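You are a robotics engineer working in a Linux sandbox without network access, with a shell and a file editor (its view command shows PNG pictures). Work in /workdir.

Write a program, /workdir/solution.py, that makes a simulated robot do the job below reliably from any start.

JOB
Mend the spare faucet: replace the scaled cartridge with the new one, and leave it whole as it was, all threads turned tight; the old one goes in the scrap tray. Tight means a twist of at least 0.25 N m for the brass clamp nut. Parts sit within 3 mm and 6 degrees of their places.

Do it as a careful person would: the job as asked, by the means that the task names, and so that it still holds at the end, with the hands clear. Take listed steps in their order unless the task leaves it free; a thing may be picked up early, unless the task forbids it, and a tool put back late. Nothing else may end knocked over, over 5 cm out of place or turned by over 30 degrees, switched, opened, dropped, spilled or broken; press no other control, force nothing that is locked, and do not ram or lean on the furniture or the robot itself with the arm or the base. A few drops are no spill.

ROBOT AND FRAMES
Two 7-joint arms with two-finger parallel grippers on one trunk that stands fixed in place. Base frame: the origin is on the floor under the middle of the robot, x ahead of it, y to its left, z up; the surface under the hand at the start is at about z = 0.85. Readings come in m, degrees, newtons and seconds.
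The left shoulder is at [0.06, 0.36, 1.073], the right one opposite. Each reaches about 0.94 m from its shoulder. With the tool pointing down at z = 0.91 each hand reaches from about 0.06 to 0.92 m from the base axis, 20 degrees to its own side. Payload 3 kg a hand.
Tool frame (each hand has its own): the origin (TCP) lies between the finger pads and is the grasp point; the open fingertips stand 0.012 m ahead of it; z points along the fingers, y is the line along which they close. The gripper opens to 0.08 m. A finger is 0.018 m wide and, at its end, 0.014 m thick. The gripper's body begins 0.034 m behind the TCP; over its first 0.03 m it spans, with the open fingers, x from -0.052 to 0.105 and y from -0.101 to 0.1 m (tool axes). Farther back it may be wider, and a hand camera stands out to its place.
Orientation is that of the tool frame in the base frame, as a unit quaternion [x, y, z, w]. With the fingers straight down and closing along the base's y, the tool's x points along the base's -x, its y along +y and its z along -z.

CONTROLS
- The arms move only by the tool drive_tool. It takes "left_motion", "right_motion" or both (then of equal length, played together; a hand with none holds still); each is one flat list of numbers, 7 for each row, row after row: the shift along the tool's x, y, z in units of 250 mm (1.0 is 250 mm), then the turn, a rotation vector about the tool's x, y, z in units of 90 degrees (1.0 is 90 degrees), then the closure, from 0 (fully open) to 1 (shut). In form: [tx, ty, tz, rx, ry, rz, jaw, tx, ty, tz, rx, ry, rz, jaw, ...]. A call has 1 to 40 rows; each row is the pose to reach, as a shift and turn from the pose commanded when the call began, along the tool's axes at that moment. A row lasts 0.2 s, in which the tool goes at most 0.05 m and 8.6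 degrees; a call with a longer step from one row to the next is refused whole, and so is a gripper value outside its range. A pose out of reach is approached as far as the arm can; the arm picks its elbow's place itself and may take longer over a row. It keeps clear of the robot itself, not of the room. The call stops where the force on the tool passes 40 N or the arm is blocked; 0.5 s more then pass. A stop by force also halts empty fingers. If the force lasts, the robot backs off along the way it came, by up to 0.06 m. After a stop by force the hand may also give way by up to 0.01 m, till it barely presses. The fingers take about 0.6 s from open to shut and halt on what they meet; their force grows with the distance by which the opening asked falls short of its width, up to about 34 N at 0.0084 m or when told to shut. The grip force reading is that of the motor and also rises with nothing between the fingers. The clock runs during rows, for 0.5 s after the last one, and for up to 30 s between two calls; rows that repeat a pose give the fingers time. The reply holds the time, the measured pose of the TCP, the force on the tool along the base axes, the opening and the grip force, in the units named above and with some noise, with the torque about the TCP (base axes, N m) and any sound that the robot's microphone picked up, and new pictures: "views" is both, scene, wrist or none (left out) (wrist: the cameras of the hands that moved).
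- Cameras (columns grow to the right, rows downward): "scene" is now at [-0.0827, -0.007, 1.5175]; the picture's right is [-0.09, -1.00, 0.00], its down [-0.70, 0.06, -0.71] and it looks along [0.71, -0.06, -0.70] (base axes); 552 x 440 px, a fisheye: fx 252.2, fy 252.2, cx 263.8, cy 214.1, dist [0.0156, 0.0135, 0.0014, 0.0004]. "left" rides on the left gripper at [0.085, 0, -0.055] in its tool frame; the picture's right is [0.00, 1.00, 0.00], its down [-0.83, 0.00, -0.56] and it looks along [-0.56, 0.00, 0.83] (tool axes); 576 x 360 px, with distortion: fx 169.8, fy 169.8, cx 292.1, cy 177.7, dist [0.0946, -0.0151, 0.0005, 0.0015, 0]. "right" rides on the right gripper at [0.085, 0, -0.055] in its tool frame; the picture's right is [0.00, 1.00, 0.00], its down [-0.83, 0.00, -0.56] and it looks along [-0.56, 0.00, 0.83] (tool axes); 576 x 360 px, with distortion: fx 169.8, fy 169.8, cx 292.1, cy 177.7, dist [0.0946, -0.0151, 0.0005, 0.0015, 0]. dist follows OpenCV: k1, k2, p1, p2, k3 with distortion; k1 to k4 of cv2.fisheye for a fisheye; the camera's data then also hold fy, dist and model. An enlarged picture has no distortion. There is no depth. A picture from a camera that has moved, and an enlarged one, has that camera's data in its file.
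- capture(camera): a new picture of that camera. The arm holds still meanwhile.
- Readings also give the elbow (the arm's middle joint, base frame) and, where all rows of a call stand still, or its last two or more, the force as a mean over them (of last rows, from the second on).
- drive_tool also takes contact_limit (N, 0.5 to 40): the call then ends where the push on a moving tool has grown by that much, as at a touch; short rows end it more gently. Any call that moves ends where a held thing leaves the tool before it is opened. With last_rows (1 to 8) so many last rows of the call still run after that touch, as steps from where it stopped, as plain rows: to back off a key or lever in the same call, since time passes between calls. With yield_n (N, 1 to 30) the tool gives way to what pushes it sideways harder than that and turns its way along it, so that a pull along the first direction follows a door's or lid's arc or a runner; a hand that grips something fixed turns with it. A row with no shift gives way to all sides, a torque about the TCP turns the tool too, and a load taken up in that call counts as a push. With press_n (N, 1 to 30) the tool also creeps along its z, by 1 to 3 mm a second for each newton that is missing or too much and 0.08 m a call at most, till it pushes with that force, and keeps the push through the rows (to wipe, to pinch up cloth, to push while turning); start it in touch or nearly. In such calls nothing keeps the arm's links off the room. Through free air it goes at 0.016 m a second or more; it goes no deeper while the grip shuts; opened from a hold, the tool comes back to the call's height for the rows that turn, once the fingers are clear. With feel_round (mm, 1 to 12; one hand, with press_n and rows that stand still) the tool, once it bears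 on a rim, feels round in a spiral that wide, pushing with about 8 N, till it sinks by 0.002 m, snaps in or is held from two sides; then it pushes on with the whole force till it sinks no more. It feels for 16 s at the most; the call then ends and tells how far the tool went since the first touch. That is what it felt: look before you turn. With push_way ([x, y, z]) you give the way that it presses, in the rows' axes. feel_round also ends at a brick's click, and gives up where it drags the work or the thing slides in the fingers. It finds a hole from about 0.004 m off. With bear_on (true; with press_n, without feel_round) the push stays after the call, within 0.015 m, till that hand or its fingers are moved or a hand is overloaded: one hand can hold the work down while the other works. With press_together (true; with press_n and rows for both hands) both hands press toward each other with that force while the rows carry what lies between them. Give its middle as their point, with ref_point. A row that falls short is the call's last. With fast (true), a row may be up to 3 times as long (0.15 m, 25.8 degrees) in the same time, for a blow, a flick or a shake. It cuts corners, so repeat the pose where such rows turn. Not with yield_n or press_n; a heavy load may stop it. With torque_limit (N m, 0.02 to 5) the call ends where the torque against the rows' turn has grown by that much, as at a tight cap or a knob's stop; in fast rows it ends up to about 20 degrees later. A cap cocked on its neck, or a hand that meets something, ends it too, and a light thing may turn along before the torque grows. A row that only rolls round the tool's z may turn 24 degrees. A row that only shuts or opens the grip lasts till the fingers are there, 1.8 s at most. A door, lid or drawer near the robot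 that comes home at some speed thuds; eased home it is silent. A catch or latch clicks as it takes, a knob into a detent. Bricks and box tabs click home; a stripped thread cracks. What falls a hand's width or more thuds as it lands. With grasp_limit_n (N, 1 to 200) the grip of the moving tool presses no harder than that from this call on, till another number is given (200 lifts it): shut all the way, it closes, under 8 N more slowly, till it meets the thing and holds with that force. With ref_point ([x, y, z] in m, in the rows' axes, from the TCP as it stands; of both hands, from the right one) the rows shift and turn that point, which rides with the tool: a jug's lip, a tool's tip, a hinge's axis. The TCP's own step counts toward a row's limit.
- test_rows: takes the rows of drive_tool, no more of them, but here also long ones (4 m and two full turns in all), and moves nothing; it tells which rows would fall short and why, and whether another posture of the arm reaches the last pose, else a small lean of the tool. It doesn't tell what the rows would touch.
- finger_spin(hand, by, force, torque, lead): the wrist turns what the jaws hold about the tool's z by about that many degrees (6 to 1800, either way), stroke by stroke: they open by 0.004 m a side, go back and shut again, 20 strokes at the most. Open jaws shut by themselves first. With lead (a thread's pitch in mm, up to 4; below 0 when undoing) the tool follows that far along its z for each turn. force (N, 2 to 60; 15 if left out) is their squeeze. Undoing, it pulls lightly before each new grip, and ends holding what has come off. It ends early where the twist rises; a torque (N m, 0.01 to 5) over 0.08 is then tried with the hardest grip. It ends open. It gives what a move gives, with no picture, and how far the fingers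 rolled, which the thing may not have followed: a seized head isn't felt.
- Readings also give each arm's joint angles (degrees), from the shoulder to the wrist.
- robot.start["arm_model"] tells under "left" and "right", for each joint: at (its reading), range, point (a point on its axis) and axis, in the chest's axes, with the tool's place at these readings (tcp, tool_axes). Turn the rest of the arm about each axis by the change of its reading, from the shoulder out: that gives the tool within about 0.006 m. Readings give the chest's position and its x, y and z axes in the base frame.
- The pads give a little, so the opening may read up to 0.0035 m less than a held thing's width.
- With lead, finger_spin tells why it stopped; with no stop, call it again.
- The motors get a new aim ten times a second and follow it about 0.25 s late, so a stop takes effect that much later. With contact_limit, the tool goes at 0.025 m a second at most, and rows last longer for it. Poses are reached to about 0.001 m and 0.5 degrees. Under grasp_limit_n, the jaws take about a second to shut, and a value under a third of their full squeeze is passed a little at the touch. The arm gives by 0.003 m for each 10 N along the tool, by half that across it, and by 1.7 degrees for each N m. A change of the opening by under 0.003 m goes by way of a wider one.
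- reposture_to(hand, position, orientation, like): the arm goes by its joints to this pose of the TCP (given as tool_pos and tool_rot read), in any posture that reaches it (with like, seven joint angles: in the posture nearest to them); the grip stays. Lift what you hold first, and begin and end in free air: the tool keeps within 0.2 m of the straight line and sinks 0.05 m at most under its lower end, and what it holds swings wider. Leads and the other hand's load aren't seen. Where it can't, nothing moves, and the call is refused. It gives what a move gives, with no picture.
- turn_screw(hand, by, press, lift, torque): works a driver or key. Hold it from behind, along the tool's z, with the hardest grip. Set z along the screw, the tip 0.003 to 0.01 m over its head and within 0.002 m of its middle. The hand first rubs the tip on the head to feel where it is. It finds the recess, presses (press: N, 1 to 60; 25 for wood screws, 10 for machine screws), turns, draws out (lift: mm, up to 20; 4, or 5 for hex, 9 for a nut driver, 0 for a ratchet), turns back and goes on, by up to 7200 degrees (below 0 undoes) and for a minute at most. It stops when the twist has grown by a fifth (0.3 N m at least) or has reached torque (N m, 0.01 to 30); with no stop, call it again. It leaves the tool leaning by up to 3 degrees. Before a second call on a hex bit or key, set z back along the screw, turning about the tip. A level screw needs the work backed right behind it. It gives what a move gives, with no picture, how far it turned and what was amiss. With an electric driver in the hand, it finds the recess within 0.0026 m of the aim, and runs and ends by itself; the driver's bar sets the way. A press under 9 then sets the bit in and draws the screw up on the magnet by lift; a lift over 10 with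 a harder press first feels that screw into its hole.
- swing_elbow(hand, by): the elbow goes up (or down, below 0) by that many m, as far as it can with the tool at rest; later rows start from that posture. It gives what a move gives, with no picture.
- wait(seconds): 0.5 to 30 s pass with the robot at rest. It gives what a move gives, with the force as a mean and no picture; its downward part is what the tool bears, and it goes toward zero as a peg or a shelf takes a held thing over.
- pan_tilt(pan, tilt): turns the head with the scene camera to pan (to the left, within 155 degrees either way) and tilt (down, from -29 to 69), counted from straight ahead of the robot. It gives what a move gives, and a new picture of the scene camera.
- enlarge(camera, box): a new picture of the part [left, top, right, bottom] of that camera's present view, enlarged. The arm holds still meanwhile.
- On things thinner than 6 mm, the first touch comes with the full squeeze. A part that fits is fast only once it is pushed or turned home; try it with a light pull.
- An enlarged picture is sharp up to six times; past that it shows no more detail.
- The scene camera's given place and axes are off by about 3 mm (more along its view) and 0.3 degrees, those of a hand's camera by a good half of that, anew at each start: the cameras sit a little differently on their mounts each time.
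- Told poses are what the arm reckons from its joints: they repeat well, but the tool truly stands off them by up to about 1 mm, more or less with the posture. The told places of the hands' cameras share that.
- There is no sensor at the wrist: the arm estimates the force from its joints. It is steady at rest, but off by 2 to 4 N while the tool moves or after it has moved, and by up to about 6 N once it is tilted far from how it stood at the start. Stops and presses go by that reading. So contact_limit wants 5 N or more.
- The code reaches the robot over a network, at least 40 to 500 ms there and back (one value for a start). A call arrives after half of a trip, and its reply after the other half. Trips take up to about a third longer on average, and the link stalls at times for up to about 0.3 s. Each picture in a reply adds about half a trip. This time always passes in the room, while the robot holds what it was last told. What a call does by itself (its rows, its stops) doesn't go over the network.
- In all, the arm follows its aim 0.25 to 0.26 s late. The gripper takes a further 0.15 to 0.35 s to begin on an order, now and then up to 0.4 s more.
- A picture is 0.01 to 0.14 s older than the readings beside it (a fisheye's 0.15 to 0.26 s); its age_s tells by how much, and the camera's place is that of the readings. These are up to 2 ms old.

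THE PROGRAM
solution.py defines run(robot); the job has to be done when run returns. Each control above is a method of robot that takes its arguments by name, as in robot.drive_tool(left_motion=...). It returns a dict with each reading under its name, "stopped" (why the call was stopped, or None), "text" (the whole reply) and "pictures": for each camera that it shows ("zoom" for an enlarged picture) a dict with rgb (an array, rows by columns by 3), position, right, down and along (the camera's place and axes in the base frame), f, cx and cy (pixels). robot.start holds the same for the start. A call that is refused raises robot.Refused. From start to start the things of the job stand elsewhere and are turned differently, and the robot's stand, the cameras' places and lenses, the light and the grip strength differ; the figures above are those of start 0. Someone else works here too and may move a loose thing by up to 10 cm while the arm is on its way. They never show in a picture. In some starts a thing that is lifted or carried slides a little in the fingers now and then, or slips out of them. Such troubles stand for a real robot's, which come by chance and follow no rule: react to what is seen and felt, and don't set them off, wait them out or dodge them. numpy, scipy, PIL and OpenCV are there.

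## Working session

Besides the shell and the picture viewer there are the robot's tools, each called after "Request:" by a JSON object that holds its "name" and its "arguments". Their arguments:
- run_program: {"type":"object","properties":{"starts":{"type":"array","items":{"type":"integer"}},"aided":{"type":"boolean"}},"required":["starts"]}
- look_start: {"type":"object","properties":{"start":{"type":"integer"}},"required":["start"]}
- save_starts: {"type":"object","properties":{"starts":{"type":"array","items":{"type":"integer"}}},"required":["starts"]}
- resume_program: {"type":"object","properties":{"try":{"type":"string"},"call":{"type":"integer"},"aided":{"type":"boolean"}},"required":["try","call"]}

Start 0 reads:
time_s: 0.0
left_tool_pos: [0.5948, 0.3511, 1.2245]
left_tool_rot: [0.0, 1.0, 0.0, 0.0]
left_contact_force: [0.0, 0.0, 0.0]
left_ft_torque: [0.0, 0.0, 0.0]
left_width: 0.08
left_gripper_force: 0.0
left_joint angles: [2.6, -4.8, -1.6, 101.5, -0.1, 83.3, 1.1]
left_elbow: [0.1161, 0.36, 1.3951]
right_tool_pos: [0.4675, -0.1298, 1.2582]
right_tool_rot: [0.0, 1.0, 0.0, 0.0]
right_contact_force: [0.0, 0.0, 0.0]
right_ft_torque: [0.0, 0.0, 0.0]
right_width: 0.08
right_gripper_force: 0.0
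right_joint angles: [18.6, -16.1, 9.2, 108.4, 2.5, 87.6, 27.3]
right_elbow: [0.0469, -0.3511, 1.3991]
chest position: [-0.0001, 0.0001, 1.0729]
chest axes: [[1.0, 0.0, 0.0], [0.0, 1.0, 0.0], [0.0, 0.0, 1.0]]
head pan, tilt: [-4.9, 44.7]
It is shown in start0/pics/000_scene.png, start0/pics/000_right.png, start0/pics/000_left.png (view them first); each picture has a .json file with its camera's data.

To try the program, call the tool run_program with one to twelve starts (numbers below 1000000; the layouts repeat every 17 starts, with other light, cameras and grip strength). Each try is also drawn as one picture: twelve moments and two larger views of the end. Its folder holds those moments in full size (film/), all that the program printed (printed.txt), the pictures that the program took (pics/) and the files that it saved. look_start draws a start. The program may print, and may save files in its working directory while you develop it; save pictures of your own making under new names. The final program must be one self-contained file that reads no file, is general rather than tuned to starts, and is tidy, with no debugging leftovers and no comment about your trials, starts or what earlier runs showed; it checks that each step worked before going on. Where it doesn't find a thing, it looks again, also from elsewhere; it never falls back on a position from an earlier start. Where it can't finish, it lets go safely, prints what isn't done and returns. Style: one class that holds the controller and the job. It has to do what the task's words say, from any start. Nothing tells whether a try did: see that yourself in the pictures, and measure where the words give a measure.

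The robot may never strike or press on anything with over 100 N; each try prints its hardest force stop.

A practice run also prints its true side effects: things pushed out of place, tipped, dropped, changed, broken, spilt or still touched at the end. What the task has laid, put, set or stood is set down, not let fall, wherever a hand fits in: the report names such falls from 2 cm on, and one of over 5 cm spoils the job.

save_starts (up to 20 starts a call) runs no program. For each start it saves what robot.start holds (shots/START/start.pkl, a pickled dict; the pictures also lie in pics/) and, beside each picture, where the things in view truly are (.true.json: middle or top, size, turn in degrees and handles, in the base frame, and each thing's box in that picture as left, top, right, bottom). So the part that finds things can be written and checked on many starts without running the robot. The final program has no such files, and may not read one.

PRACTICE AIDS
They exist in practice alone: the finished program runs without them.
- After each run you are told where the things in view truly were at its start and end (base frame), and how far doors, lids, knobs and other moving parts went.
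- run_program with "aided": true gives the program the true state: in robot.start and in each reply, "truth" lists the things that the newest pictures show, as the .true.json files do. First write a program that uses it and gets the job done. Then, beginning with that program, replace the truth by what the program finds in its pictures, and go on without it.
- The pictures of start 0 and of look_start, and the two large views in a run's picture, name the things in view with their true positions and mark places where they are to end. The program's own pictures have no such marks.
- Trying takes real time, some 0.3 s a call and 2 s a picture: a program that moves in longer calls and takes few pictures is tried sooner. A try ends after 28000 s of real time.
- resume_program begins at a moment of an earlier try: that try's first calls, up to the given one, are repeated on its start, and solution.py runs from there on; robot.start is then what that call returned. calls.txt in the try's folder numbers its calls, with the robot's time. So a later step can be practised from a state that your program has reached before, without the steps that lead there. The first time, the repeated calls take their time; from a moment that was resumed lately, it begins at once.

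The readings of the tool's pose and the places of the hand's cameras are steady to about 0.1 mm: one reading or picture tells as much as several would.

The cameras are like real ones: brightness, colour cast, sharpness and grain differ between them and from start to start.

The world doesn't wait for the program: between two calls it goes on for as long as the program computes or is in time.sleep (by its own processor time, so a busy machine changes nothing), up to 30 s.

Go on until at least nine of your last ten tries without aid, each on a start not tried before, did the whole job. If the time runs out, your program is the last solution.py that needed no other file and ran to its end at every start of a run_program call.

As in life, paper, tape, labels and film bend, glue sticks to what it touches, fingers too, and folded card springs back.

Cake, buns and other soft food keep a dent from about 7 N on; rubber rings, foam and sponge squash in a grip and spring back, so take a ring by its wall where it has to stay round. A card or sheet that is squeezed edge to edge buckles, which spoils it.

```bash
cd /workdir; ls -laR . | head -50; for f in start0/pics/*.json; do echo $f; cat $f; echo; done; nproc; free -g; python3 -V
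```

```text
.:
total 16
drwxr-xr-x  4 agent agent 4096 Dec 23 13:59 .
drwxr-xr-x 22 root  root  4096 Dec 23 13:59 ..
drwxr-xr-x  2 agent agent 4096 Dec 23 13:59 pics
drwxr-xr-x  3 agent agent 4096 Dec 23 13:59 start0

./pics:
total 8
drwxr-xr-x 2 agent agent 4096 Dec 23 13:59 .
drwxr-xr-x 4 agent agent 4096 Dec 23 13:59 ..

./start0:
total 12
drwxr-xr-x 3 agent agent 4096 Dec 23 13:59 .
drwxr-xr-x 4 agent agent 4096 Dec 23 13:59 ..
drwxr-xr-x 2 agent agent 4096 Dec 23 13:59 pics

./start0/pics:
total 852
drwxr-xr-x 2 agent agent   4096 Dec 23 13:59 .
drwxr-xr-x 3 agent agent   4096 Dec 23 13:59 ..
-rw-r--r-- 1 agent agent    273 Jan  1  1970 000_left.json
-rw-r--r-- 1 agent agent 239260 Jan  1  1970 000_left.png
-rw-r--r-- 1 agent agent    271 Jan  1  1970 000_right.json
-rw-r--r-- 1 agent agent 296684 Jan  1  1970 000_right.png
-rw-r--r-- 1 agent agent    274 Jan  1  1970 000_scene.json
-rw-r--r-- 1 agent agent 309754 Jan  1  1970 000_scene.png
start0/pics/000_left.json
{"position": [0.5099, 0.3509, 1.2793], "right": [-0.0005, 1.0, -0.0006], "down": [0.8277, 0.0008, 0.5611], "along": [0.5611, -0.0003, -0.8277], "f": 169.8, "cx": 292.1, "cy": 177.7, "fy": 169.8, "dist": [0.0946, -0.0151, 0.0005, 0.0015, 0], "model": "radial", "age_s": 0.1}
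start0/pics/000_right.json
{"position": [0.3831, -0.1298, 1.3128], "right": [-0.0001, 1.0, -0.0012], "down": [0.828, 0.0007, 0.5606], "along": [0.5606, -0.001, -0.828], "f": 169.8, "cx": 292.1, "cy": 177.7, "fy": 169.8, "dist": [0.0946, -0.0151, 0.0005, 0.0015, 0], "model": "radial", "age_s": 0.1}
start0/pics/000_scene.json
{"position": [-0.0827, -0.007, 1.5175], "right": [-0.0859, -0.9963, 0.0], "down": [-0.7004, 0.0604, -0.7112], "along": [0.7085, -0.0611, -0.703], "f": 252.2, "cx": 263.8, "cy": 214.1, "fy": 252.2, "dist": [0.0156, 0.0135, 0.0014, 0.0004], "model": "fisheye", "age_s": 0.195}
2
               total        used        free      shared  buff/cache   available
Mem:               3           0           3           0           0           3
Swap:              0           0           0
Python 3.13.15
```

View /workdir/start0/pics/000_scene.png

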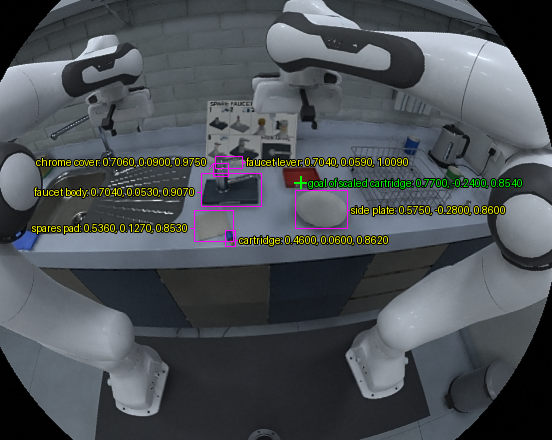

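View /workdir/start0/pics/000_right.png

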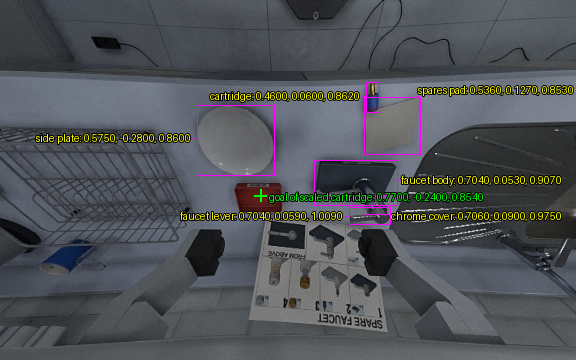

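View /workdir/start0/pics/000_left.png

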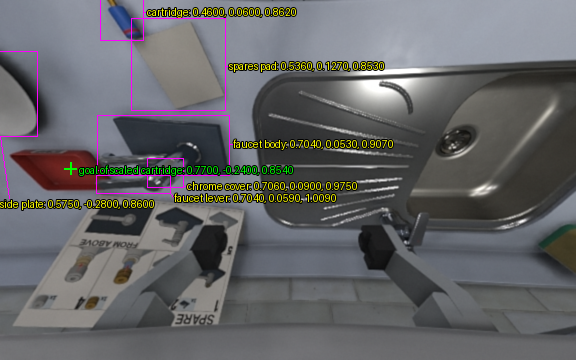

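Request:
{"name": "save_starts", "arguments": {"starts": [0,1,2,3,4,5,6,7,8,9,10,11,12,13,14,15,16]}}

```text
shots/0: start.pkl, pics/000_scene.true.json, pics/000_right.true.json, pics/000_left.true.json
shots/1: start.pkl, pics/000_scene.true.json, pics/000_right.true.json, pics/000_left.true.json
shots/2: start.pkl, pics/000_scene.true.json, pics/000_right.true.json, pics/000_left.true.json
shots/3: start.pkl, pics/000_scene.true.json, pics/000_right.true.json, pics/000_left.true.json
shots/4: start.pkl, pics/000_scene.true.json, pics/000_right.true.json, pics/000_left.true.json
shots/5: start.pkl, pics/000_scene.true.json, pics/000_right.true.json, pics/000_left.true.json
shots/6: start.pkl, pics/000_scene.true.json, pics/000_right.true.json, pics/000_left.true.json
shots/7: start.pkl, pics/000_scene.true.json, pics/000_right.true.json, pics/000_left.true.json
shots/8: start.pkl, pics/000_scene.true.json, pics/000_right.true.json, pics/000_left.true.json
shots/9: start.pkl, pics/000_scene.true.json, pics/000_right.true.json, pics/000_left.true.json
shots/10: start.pkl, pics/000_scene.true.json, pics/000_right.true.json, pics/000_left.true.json
shots/11: start.pkl, pics/000_scene.true.json, pics/000_right.true.json, pics/000_left.true.json
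shots/12: start.pkl, pics/000_scene.true.json, pics/000_right.true.json, pics/000_left.true.json
shots/13: start.pkl, pics/000_scene.true.json, pics/000_right.true.json, pics/000_left.true.json
shots/14: start.pkl, pics/000_scene.true.json, pics/000_right.true.json, pics/000_left.true.json
shots/15: start.pkl, pics/000_scene.true.json, pics/000_right.true.json, pics/000_left.true.json
shots/16: start.pkl, pics/000_scene.true.json, pics/000_right.true.json, pics/000_left.true.json
```

```bash
cd /workdir; cat > solution.py <<'E'
def run(robot):
    print({k:v for k,v in robot.start.items() if k!='pictures'})
    r=robot.enlarge(camera='scene', box=[200,95,305,170])
    print({k:v for k,v in r.items() if k!='pictures'})
    print({k:(v if k!='rgb' else v.shape) for k,v in r['pictures']['zoom'].items()})
    robot.enlarge(camera='scene', box=[190,145,280,215])
    robot.enlarge(camera='right', box=[240,215,400,340])
    robot.enlarge(camera='right', box=[310,155,405,230])
    robot.enlarge(camera='right', box=[340,75,430,160])
    robot.enlarge(camera='left', box=[90,110,230,200])
E
```

```text
(no output)
```

Request:
{"name": "run_program", "arguments": {"starts": [0], "aided": true}}

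```text
start 0: the program ran to its end; ended at 2 s after 6 calls; force stops 0; side effects: none; picture: runs/002_start0/film.png
truly, at the start (base frame, m): faucet body middle [0.704, 0.053, 0.907], turned -93.0 degrees; cartridge middle [0.46, 0.06, 0.862], turned -74.0 degrees; chrome cover middle [0.706, 0.09, 0.975], turned -93.0 degrees; faucet lever middle [0.704, 0.059, 1.009], turned -93.0 degrees; spare scrap top [0.77, -0.24, 0.854], turned -90.0 degrees; spares pad middle [0.536, 0.127, 0.853], turned -75.0 degrees; side plate middle [0.575, -0.28, 0.86], turned -90.0 degrees
truly, at the end (base frame, m): faucet body middle [0.704, 0.053, 0.907], turned -93.0 degrees; cartridge middle [0.46, 0.06, 0.862], turned -74.0 degrees; chrome cover middle [0.706, 0.09, 0.975], turned -93.0 degrees; faucet lever middle [0.704, 0.059, 1.009], turned -93.0 degrees; spare scrap top [0.77, -0.24, 0.854], turned -90.0 degrees; spares pad middle [0.536, 0.127, 0.853], turned -75.0 degrees; side plate middle [0.575, -0.28, 0.86], turned -90.0 degrees
0.3527, 0.3586], [0.5948, 0.3511, 0.2516]], 'axis': [[0.0, 0.0, -1.0], [0.0457, 0.999, 0.0], [0.0834, -0.0038, -0.9965], [0.0182, 0.9998, -0.0023], [-0.9929, 0.0183, 0.1174], [0.0184, 0.9998, 0.0002], [0.0002, -0.0002, 1.0]], 'slides': [False, False, False, False, False, False, False], 'tcp': [0.5948, 0.3511, 0.1516], 'tool_axes': [[-1.0, -0.0003, 0.0002], [-0.0003, 1.0, 0.0002], [-0.0002, 0.0002, -1.0]]}, 'right': {'at': [18.55, -16.11, 9.17, 108.36, 2.53, 87.58, 27.26], 'range': [[-164.0, 164.0], [-99.0, 99.0], [-164.0, 164.0], [6.0, 174.0], [-164.0, 164.0], [-33.0, 179.0], [-209.0, 119.0]], 'point': [[0.06, -0.36, 0.0], [0.06, -0.36, 0.0], [-0.0231, -0.3879, 0.3036], [0.0469, -0.3505, 0.3262], [0.3894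, -0.1699, 0.3921], [0.3894, -0.1699, 0.3921], [0.4675, -0.1297, 0.2851]], 'axis': [[0.0, 0.0, 1.0], [-0.3182, 0.948, 0.0], [-0.263, -0.0883, 0.9607], [-0.4593, 0.8872, -0.0442], [0.8881, 0.4577, -0.0427], [-0.4581, 0.8889, -0.0001], [-0.0003, -0.0002, -1.0]], 'slides': [False, False, False, False, False, False, False], 'tcp': [0.4675, -0.1297, 0.1851], 'tool_axes': [[-1.0, -0.0001, 0.0003], [-0.0001, 1.0, -0.0002], [-0.0003, -0.0002, -1.0]]}}}
{'stopped': None, 'text': '4.80 times; it has an f, cx and cy of its own', '4.80 times; it has an f, cx and cy of its own': '', 'truth': [{'name': 'faucet body', 'centre': [0.704, 0.053, 0.907], 'size': [0.233, 0.14, 0.115], 'yaw': -93.0, 'tilt': 0, 'foot_top_z': [0.85, 0.965]}, {'name': 'cartridge', 'centre': [0.46, 0.06, 0.862], 'size': [0.025, 0.025, 0.06], 'yaw': -74.0, 'tilt': 90, 'foot_top_z': [0.845, 0.88]}, {'name': 'chrome cover', 'centre': [0.706, 0.09, 0.975], 'size': [0.049, 0.049, 0.035], 'yaw': -93.0, 'tilt': 0, 'foot_top_z': [0.957, 0.992]}, {'name': 'faucet lever', 'centre': [0.704, 0.059, 1.009], 'size': [0.098, 0.036, 0.033], 'yaw': -93.0, 'tilt': 0, 'foot_top_z': [0.992, 1.025]}, {'name': 'spare scrap', 'top': [0.77, -0.24, 0.854], 'size': [0.144, 0.104], 'yaw': -90.0}, {'name': 'spares pad', 'centre': [0.536, 0.127, 0.853], 'size': [0.12, 0.12, 0.006], 'yaw': -75.0, 'tilt': 0, 'foot_top_z': [0.85, 0.856]}, {'name': 'side plate', 'centre': [0.575, -0.28, 0.86], 'size': [0.2, 0.197, 0.02], 'yaw': -90.0, 'tilt': 0, 'foot_top_z': [0.85, 0.87]}]}
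{'position': array([-0.0827, -0.007 ,  1.5175]), 'right': array([-0.0859, -0.9963,  0.    ]), 'down': array([-0.7004,  0.0604, -0.7112]), 'along': array([ 0.7085, -0.0611, -0.703 ]), 'f': 1211.3, 'cx': 337.2, 'cy': 697.6, 'age_s': 0.211, 'rgb': (552, 552, 3)}
```

```bash
cd /workdir; ls -R runs/002_start0; cat runs/002_start0/printed.txt | cut -c1-3000; cat runs/002_start0/calls.txt; cat shots/0/pics/000_scene.true.json
```

```text
runs/002_start0:
calls.txt
film
film.png
pics
printed.txt
solution.py

runs/002_start0/film:
00_0s.png
01_0s.png
02_0s.png
03_0s.png
04_0s.png
05_0s.png
06_2s.png
07_2s.png
08_2s.png
09_2s.png
10_2s.png
11_2s.png

runs/002_start0/pics:
000_left.json
000_left.png
000_right.json
000_right.png
000_scene.json
000_scene.png
001_zoom.json
001_zoom.png
002_zoom.json
002_zoom.png
003_zoom.json
003_zoom.png
004_zoom.json
004_zoom.png
005_zoom.json
005_zoom.png
006_zoom.json
006_zoom.png
{'stopped': None, 'text': 'time_s: 0.0\nleft_tool_pos: [0.5948, 0.3511, 1.2245]\nleft_tool_rot: [0.0, 1.0, 0.0, 0.0]\nleft_contact_force: [0.0, 0.0, 0.0]\nleft_ft_torque: [0.0, 0.0, 0.0]\nleft_width: 0.08\nleft_gripper_force: 0.0\nleft_joint angles: [2.6, -4.8, -1.6, 101.5, -0.1, 83.3, 1.1]\nleft_elbow: [0.1161, 0.36, 1.3951]\nright_tool_pos: [0.4675, -0.1298, 1.2582]\nright_tool_rot: [0.0, 1.0, 0.0, 0.0]\nright_contact_force: [0.0, 0.0, 0.0]\nright_ft_torque: [0.0, 0.0, 0.0]\nright_width: 0.08\nright_gripper_force: 0.0\nright_joint angles: [18.6, -16.1, 9.2, 108.4, 2.5, 87.6, 27.3]\nright_elbow: [0.0469, -0.3511, 1.3991]\nchest position: [-0.0001, 0.0001, 1.0729]\nchest axes: [[1.0, 0.0, 0.0], [0.0, 1.0, 0.0], [0.0, 0.0, 1.0]]\nhead pan, tilt: [-4.9, 44.7]', 'time_s': 0.0, 'left_tool_pos': [0.5948, 0.3511, 1.2245], 'left_tool_rot': [0.0, 1.0, 0.0, 0.0], 'left_contact_force':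 [0.0, 0.0, 0.0], 'left_ft_torque': [0.0, 0.0, 0.0], 'left_width': 0.08, 'left_gripper_force': 0.0, 'left_joint angles': [2.6, -4.8, -1.6, 101.5, -0.1, 83.3, 1.1], 'left_elbow': [0.1161, 0.36, 1.3951], 'right_tool_pos': [0.4675, -0.1298, 1.2582], 'right_tool_rot': [0.0, 1.0, 0.0, 0.0], 'right_contact_force': [0.0, 0.0, 0.0], 'right_ft_torque': [0.0, 0.0, 0.0], 'right_width': 0.08, 'right_gripper_force': 0.0, 'right_joint angles': [18.6, -16.1, 9.2, 108.4, 2.5, 87.6, 27.3], 'right_elbow': [0.0469, -0.3511, 1.3991], 'chest position': [-0.0001, 0.0001, 1.0729], 'chest axes': [[1.0, 0.0, 0.0], [0.0, 1.0, 0.0], [0.0, 0.0, 1.0]], 'head pan, tilt': [-4.9, 44.7], 'truth': [{'name': 'faucet body', 'centre': [0.704, 0.053, 0.907], 'size': [0.233, 0.14, 0.115], 'yaw': -93.0, 'tilt': 0, 'foot_top_z': [0.85, 0.965]}, {'name': 'cartridge', 'centre': [0.46, 0.06, 0.862], 'size': [0.025, 0.025, 0.06], 'yaw': -74.0, 'tilt': 90, 'foot_top_z': [0.845, 0.88]}, {'name': 'chrome cover', 'centre': [0.706, 0.09, 0.975], 'size': [0.049, 0.049, 0.035], 'yaw': -93.0, 'tilt': 0, 'foot_top_z': [0.957, 0.992]}, {'name': 'faucet lever', 'centre': [0.704, 0.059, 1.009], 'size': [0.098, 0.036, 0.033], 'yaw': -93.0, 'tilt': 0, 'foot_top_z': [0.992, 1.025]}, {'name': 'spare scrap', 'top': [0.77, -0.24, 0.854], 'size': [0.144, 0.104], 'yaw': -90.0}, {'name': 'spares pad', 'centre': [0.536, 0.127, 0.853], 'size': [0.12, 0.12, 0.006], 'yaw': -75.0, 'tilt': 0, 'foot_top_z': [0.85, 0.856]}, {'name': 'side plate', 'centre': [0.575, -0.28, 0.86], 'size': [0.2, 0.197, 0.02], 'yaw': -90.0, 'tilt': 0, 'foot_top_z': [0.85, 0.87]}], 'arm_model': {'left': {'at': [2.62, -4.79, -1.59, 101.53, -0.14, 83.27, 1.07], 'range': [[-164.0, 164.0], [-99.0, 99.0], [-164.0, 164.0], [6.0, 174.0], [-164.0, 164.0], [-33.0, 179.0], [-209.0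, 119.0]], 'point': [[0.06, 0.36, 0.0], [0.06, 0.36, 0.0], [0.0337, 0.3612, 0.3149], [0.1159, 0.3597, 0.3218], [0.5068, 0.3527, 0.3586], [0.5068, 0.3527, 0.3586], [0.5948, 0.3511, 0.2516]], 'axis': [[0.0, 0.0, -1.0], [0.0457, 0.999, 0.0], [0.0834, -0.0038, -0.9965], [0.0182, 0.9998, -0.0023], [-0.9929, 0.
{'stopped': None, 'text': '4.80 times; it has an f, cx and cy of its own', '4.80 times; it has an f, cx and cy of its own': '', 'truth': [{'name': 'faucet body', 'centre': [0.704, 0.053, 0.907], 'size': [0.233, 0.14, 0.115], 'yaw': -93.0, 'tilt': 0, 'foot_top_z': [0.85, 0.965]}, {'name': 'cartridge', 'centre': [0.46, 0.06, 0.862], 'size': [0.025, 0.025, 0.06], 'yaw': -74.0, 'tilt': 90, 'foot_top_z': [0.845, 0.88]}, {'name': 'chrome cover', 'centre': [0.706, 0.09, 0.975], 'size': [0.049, 0.049, 0.035], 'yaw': -93.0, 'tilt': 0, 'foot_top_z': [0.957, 0.992]}, {'name': 'faucet lever', 'centre': [0.704, 0.059, 1.009], 'size': [0.098, 0.036, 0.033], 'yaw': -93.0, 'tilt': 0, 'foot_top_z': [0.992, 1.025]}, {'name': 'spare scrap', 'top': [0.77, -0.24, 0.854], 'size': [0.144, 0.104], 'yaw': -90.0}, {'name': 'spares pad', 'centre': [0.536, 0.127, 0.853], 'size': [0.12, 0.12, 0.006], 'yaw': -75.0, 'tilt': 0, 'foot_top_z': [0.85, 0.856]}, {'name': 'side plate', 'centre': [0.575, -0.28, 0.86], 'size': [0.2, 0.197, 0.02], 'yaw': -90.0, 'tilt': 0, 'foot_top_z': [0.85, 0.87]}]}
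{'position': array([-0.0827, -0.007 ,  1.5175]), 'right': array([-0.0859, -0.9963,  0.    ]), 'down': array([-0.7004,  0.0604, -0.7112]), 'along': array([ 0.7085, -0.0611, -0.703 ]), 'f': 1211.3, 'cx': 337.2, 'cy': 697.6, 'age_s': 0.211, 'rgb': (552, 552, 3)}
1 0.1 s enlarge
2 0.5 s enlarge
3 0.9 s enlarge
4 1.2 s enlarge
5 1.6 s enlarge
6 1.9 s enlarge
{"time_s": 0.0, "things": [{"name": "faucet body", "centre": [0.704, 0.053, 0.907], "size": [0.233, 0.14, 0.115], "yaw": -93.0, "tilt": 0, "foot_top_z": [0.85, 0.965], "box": [201, 173, 261, 206]}, {"name": "cartridge", "centre": [0.46, 0.06, 0.862], "size": [0.025, 0.025, 0.06], "yaw": -74.0, "tilt": 90, "foot_top_z": [0.845, 0.88], "box": [225, 230, 235, 246]}, {"name": "chrome cover", "centre": [0.706, 0.09, 0.975], "size": [0.049, 0.049, 0.035], "yaw": -93.0, "tilt": 0, "foot_top_z": [0.957, 0.992], "box": [213, 163, 228, 176]}, {"name": "faucet lever", "centre": [0.704, 0.059, 1.009], "size": [0.098, 0.036, 0.033], "yaw": -93.0, "tilt": 0, "foot_top_z": [0.992, 1.025], "box": [215, 156, 242, 168]}, {"name": "spare scrap", "top": [0.77, -0.24, 0.854], "size": [0.144, 0.104], "yaw": -90.0}, {"name": "spares pad", "centre": [0.536, 0.127, 0.853], "size": [0.12, 0.12, 0.006], "yaw": -75.0, "tilt": 0, "foot_top_z": [0.85, 0.856], "box": [194, 210, 233, 241]}, {"name": "side plate", "centre": [0.575, -0.28, 0.86], "size": [0.2, 0.197, 0.02], "yaw": -90.0, "tilt": 0, "foot_top_z": [0.85, 0.87], "box": [295, 190, 347, 228]}]}
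```

View /workdir/runs/002_start0/film.png

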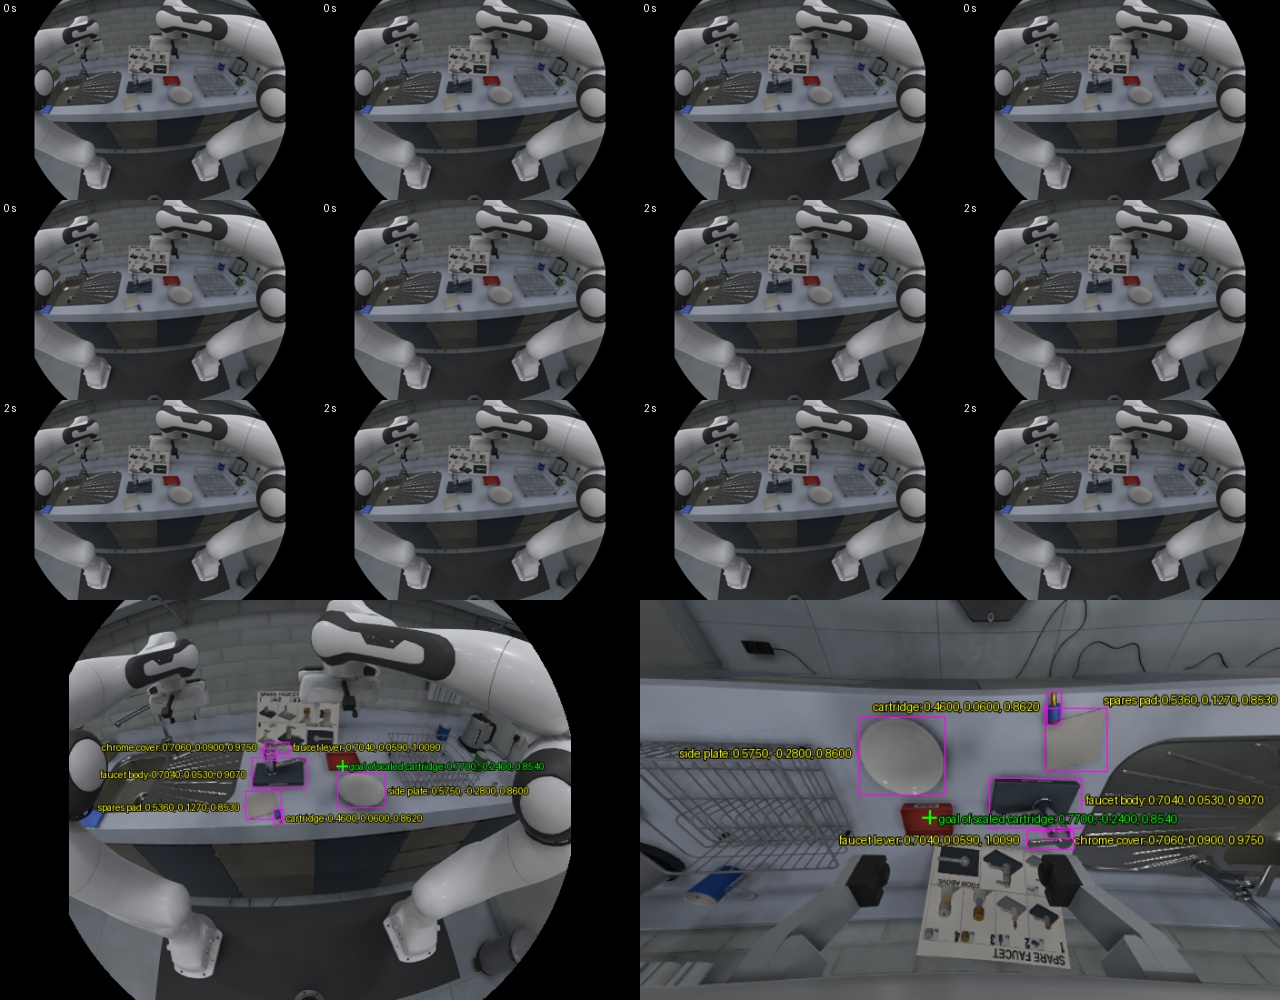

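View /workdir/runs/002_start0/pics/001_zoom.png

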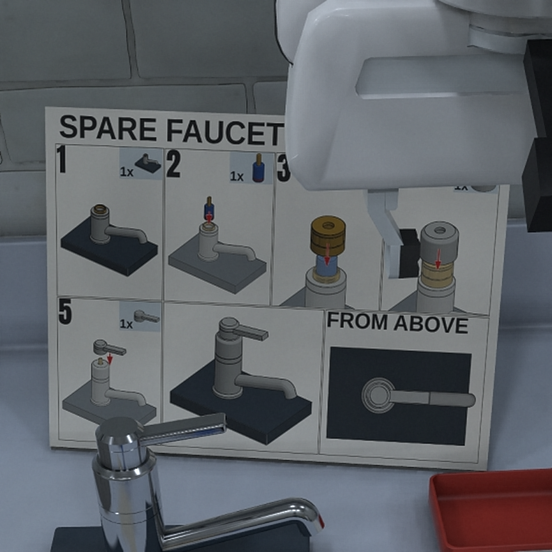

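```bash
cd /workdir; mkdir -p tools v; cat > tools/mont.py <<'E'
import sys, cv2, numpy as np
def mont(files, out, cols=2, scale=1.0, label=True, rot=False):
    ims=[cv2.imread(f) if isinstance(f,str) else f for f in files]
    if rot: ims=[cv2.rotate(i,cv2.ROTATE_180) for i in ims]
    ims=[cv2.resize(i,None,fx=scale,fy=scale,interpolation=cv2.INTER_AREA if scale<1 else cv2.INTER_CUBIC) for i in ims]
    h=max(i.shape[0] for i in ims); w=max(i.shape[1] for i in ims)
    rows=(len(ims)+cols-1)//cols
    M=np.zeros((rows*h,cols*w,3),np.uint8)
    for k,i in enumerate(ims):
        r,c=divmod(k,cols); M[r*h:r*h+i.shape[0],c*w:c*w+i.shape[1]]=i
        if label and isinstance(files[k],str): cv2.putText(M,files[k].split('/')[-1][:-4],(c*w+3,r*h+14),0,0.45,(0,255,255),1)
    cv2.imwrite(out,M)
if __name__=='__main__':
    mont(sys.argv[4:],sys.argv[1],int(sys.argv[2]),float(sys.argv[3]))
E
python3 tools/mont.py v/a.png 2 1 runs/002_start0/pics/00[2-6]_zoom.png
```

```text
(no output)
```

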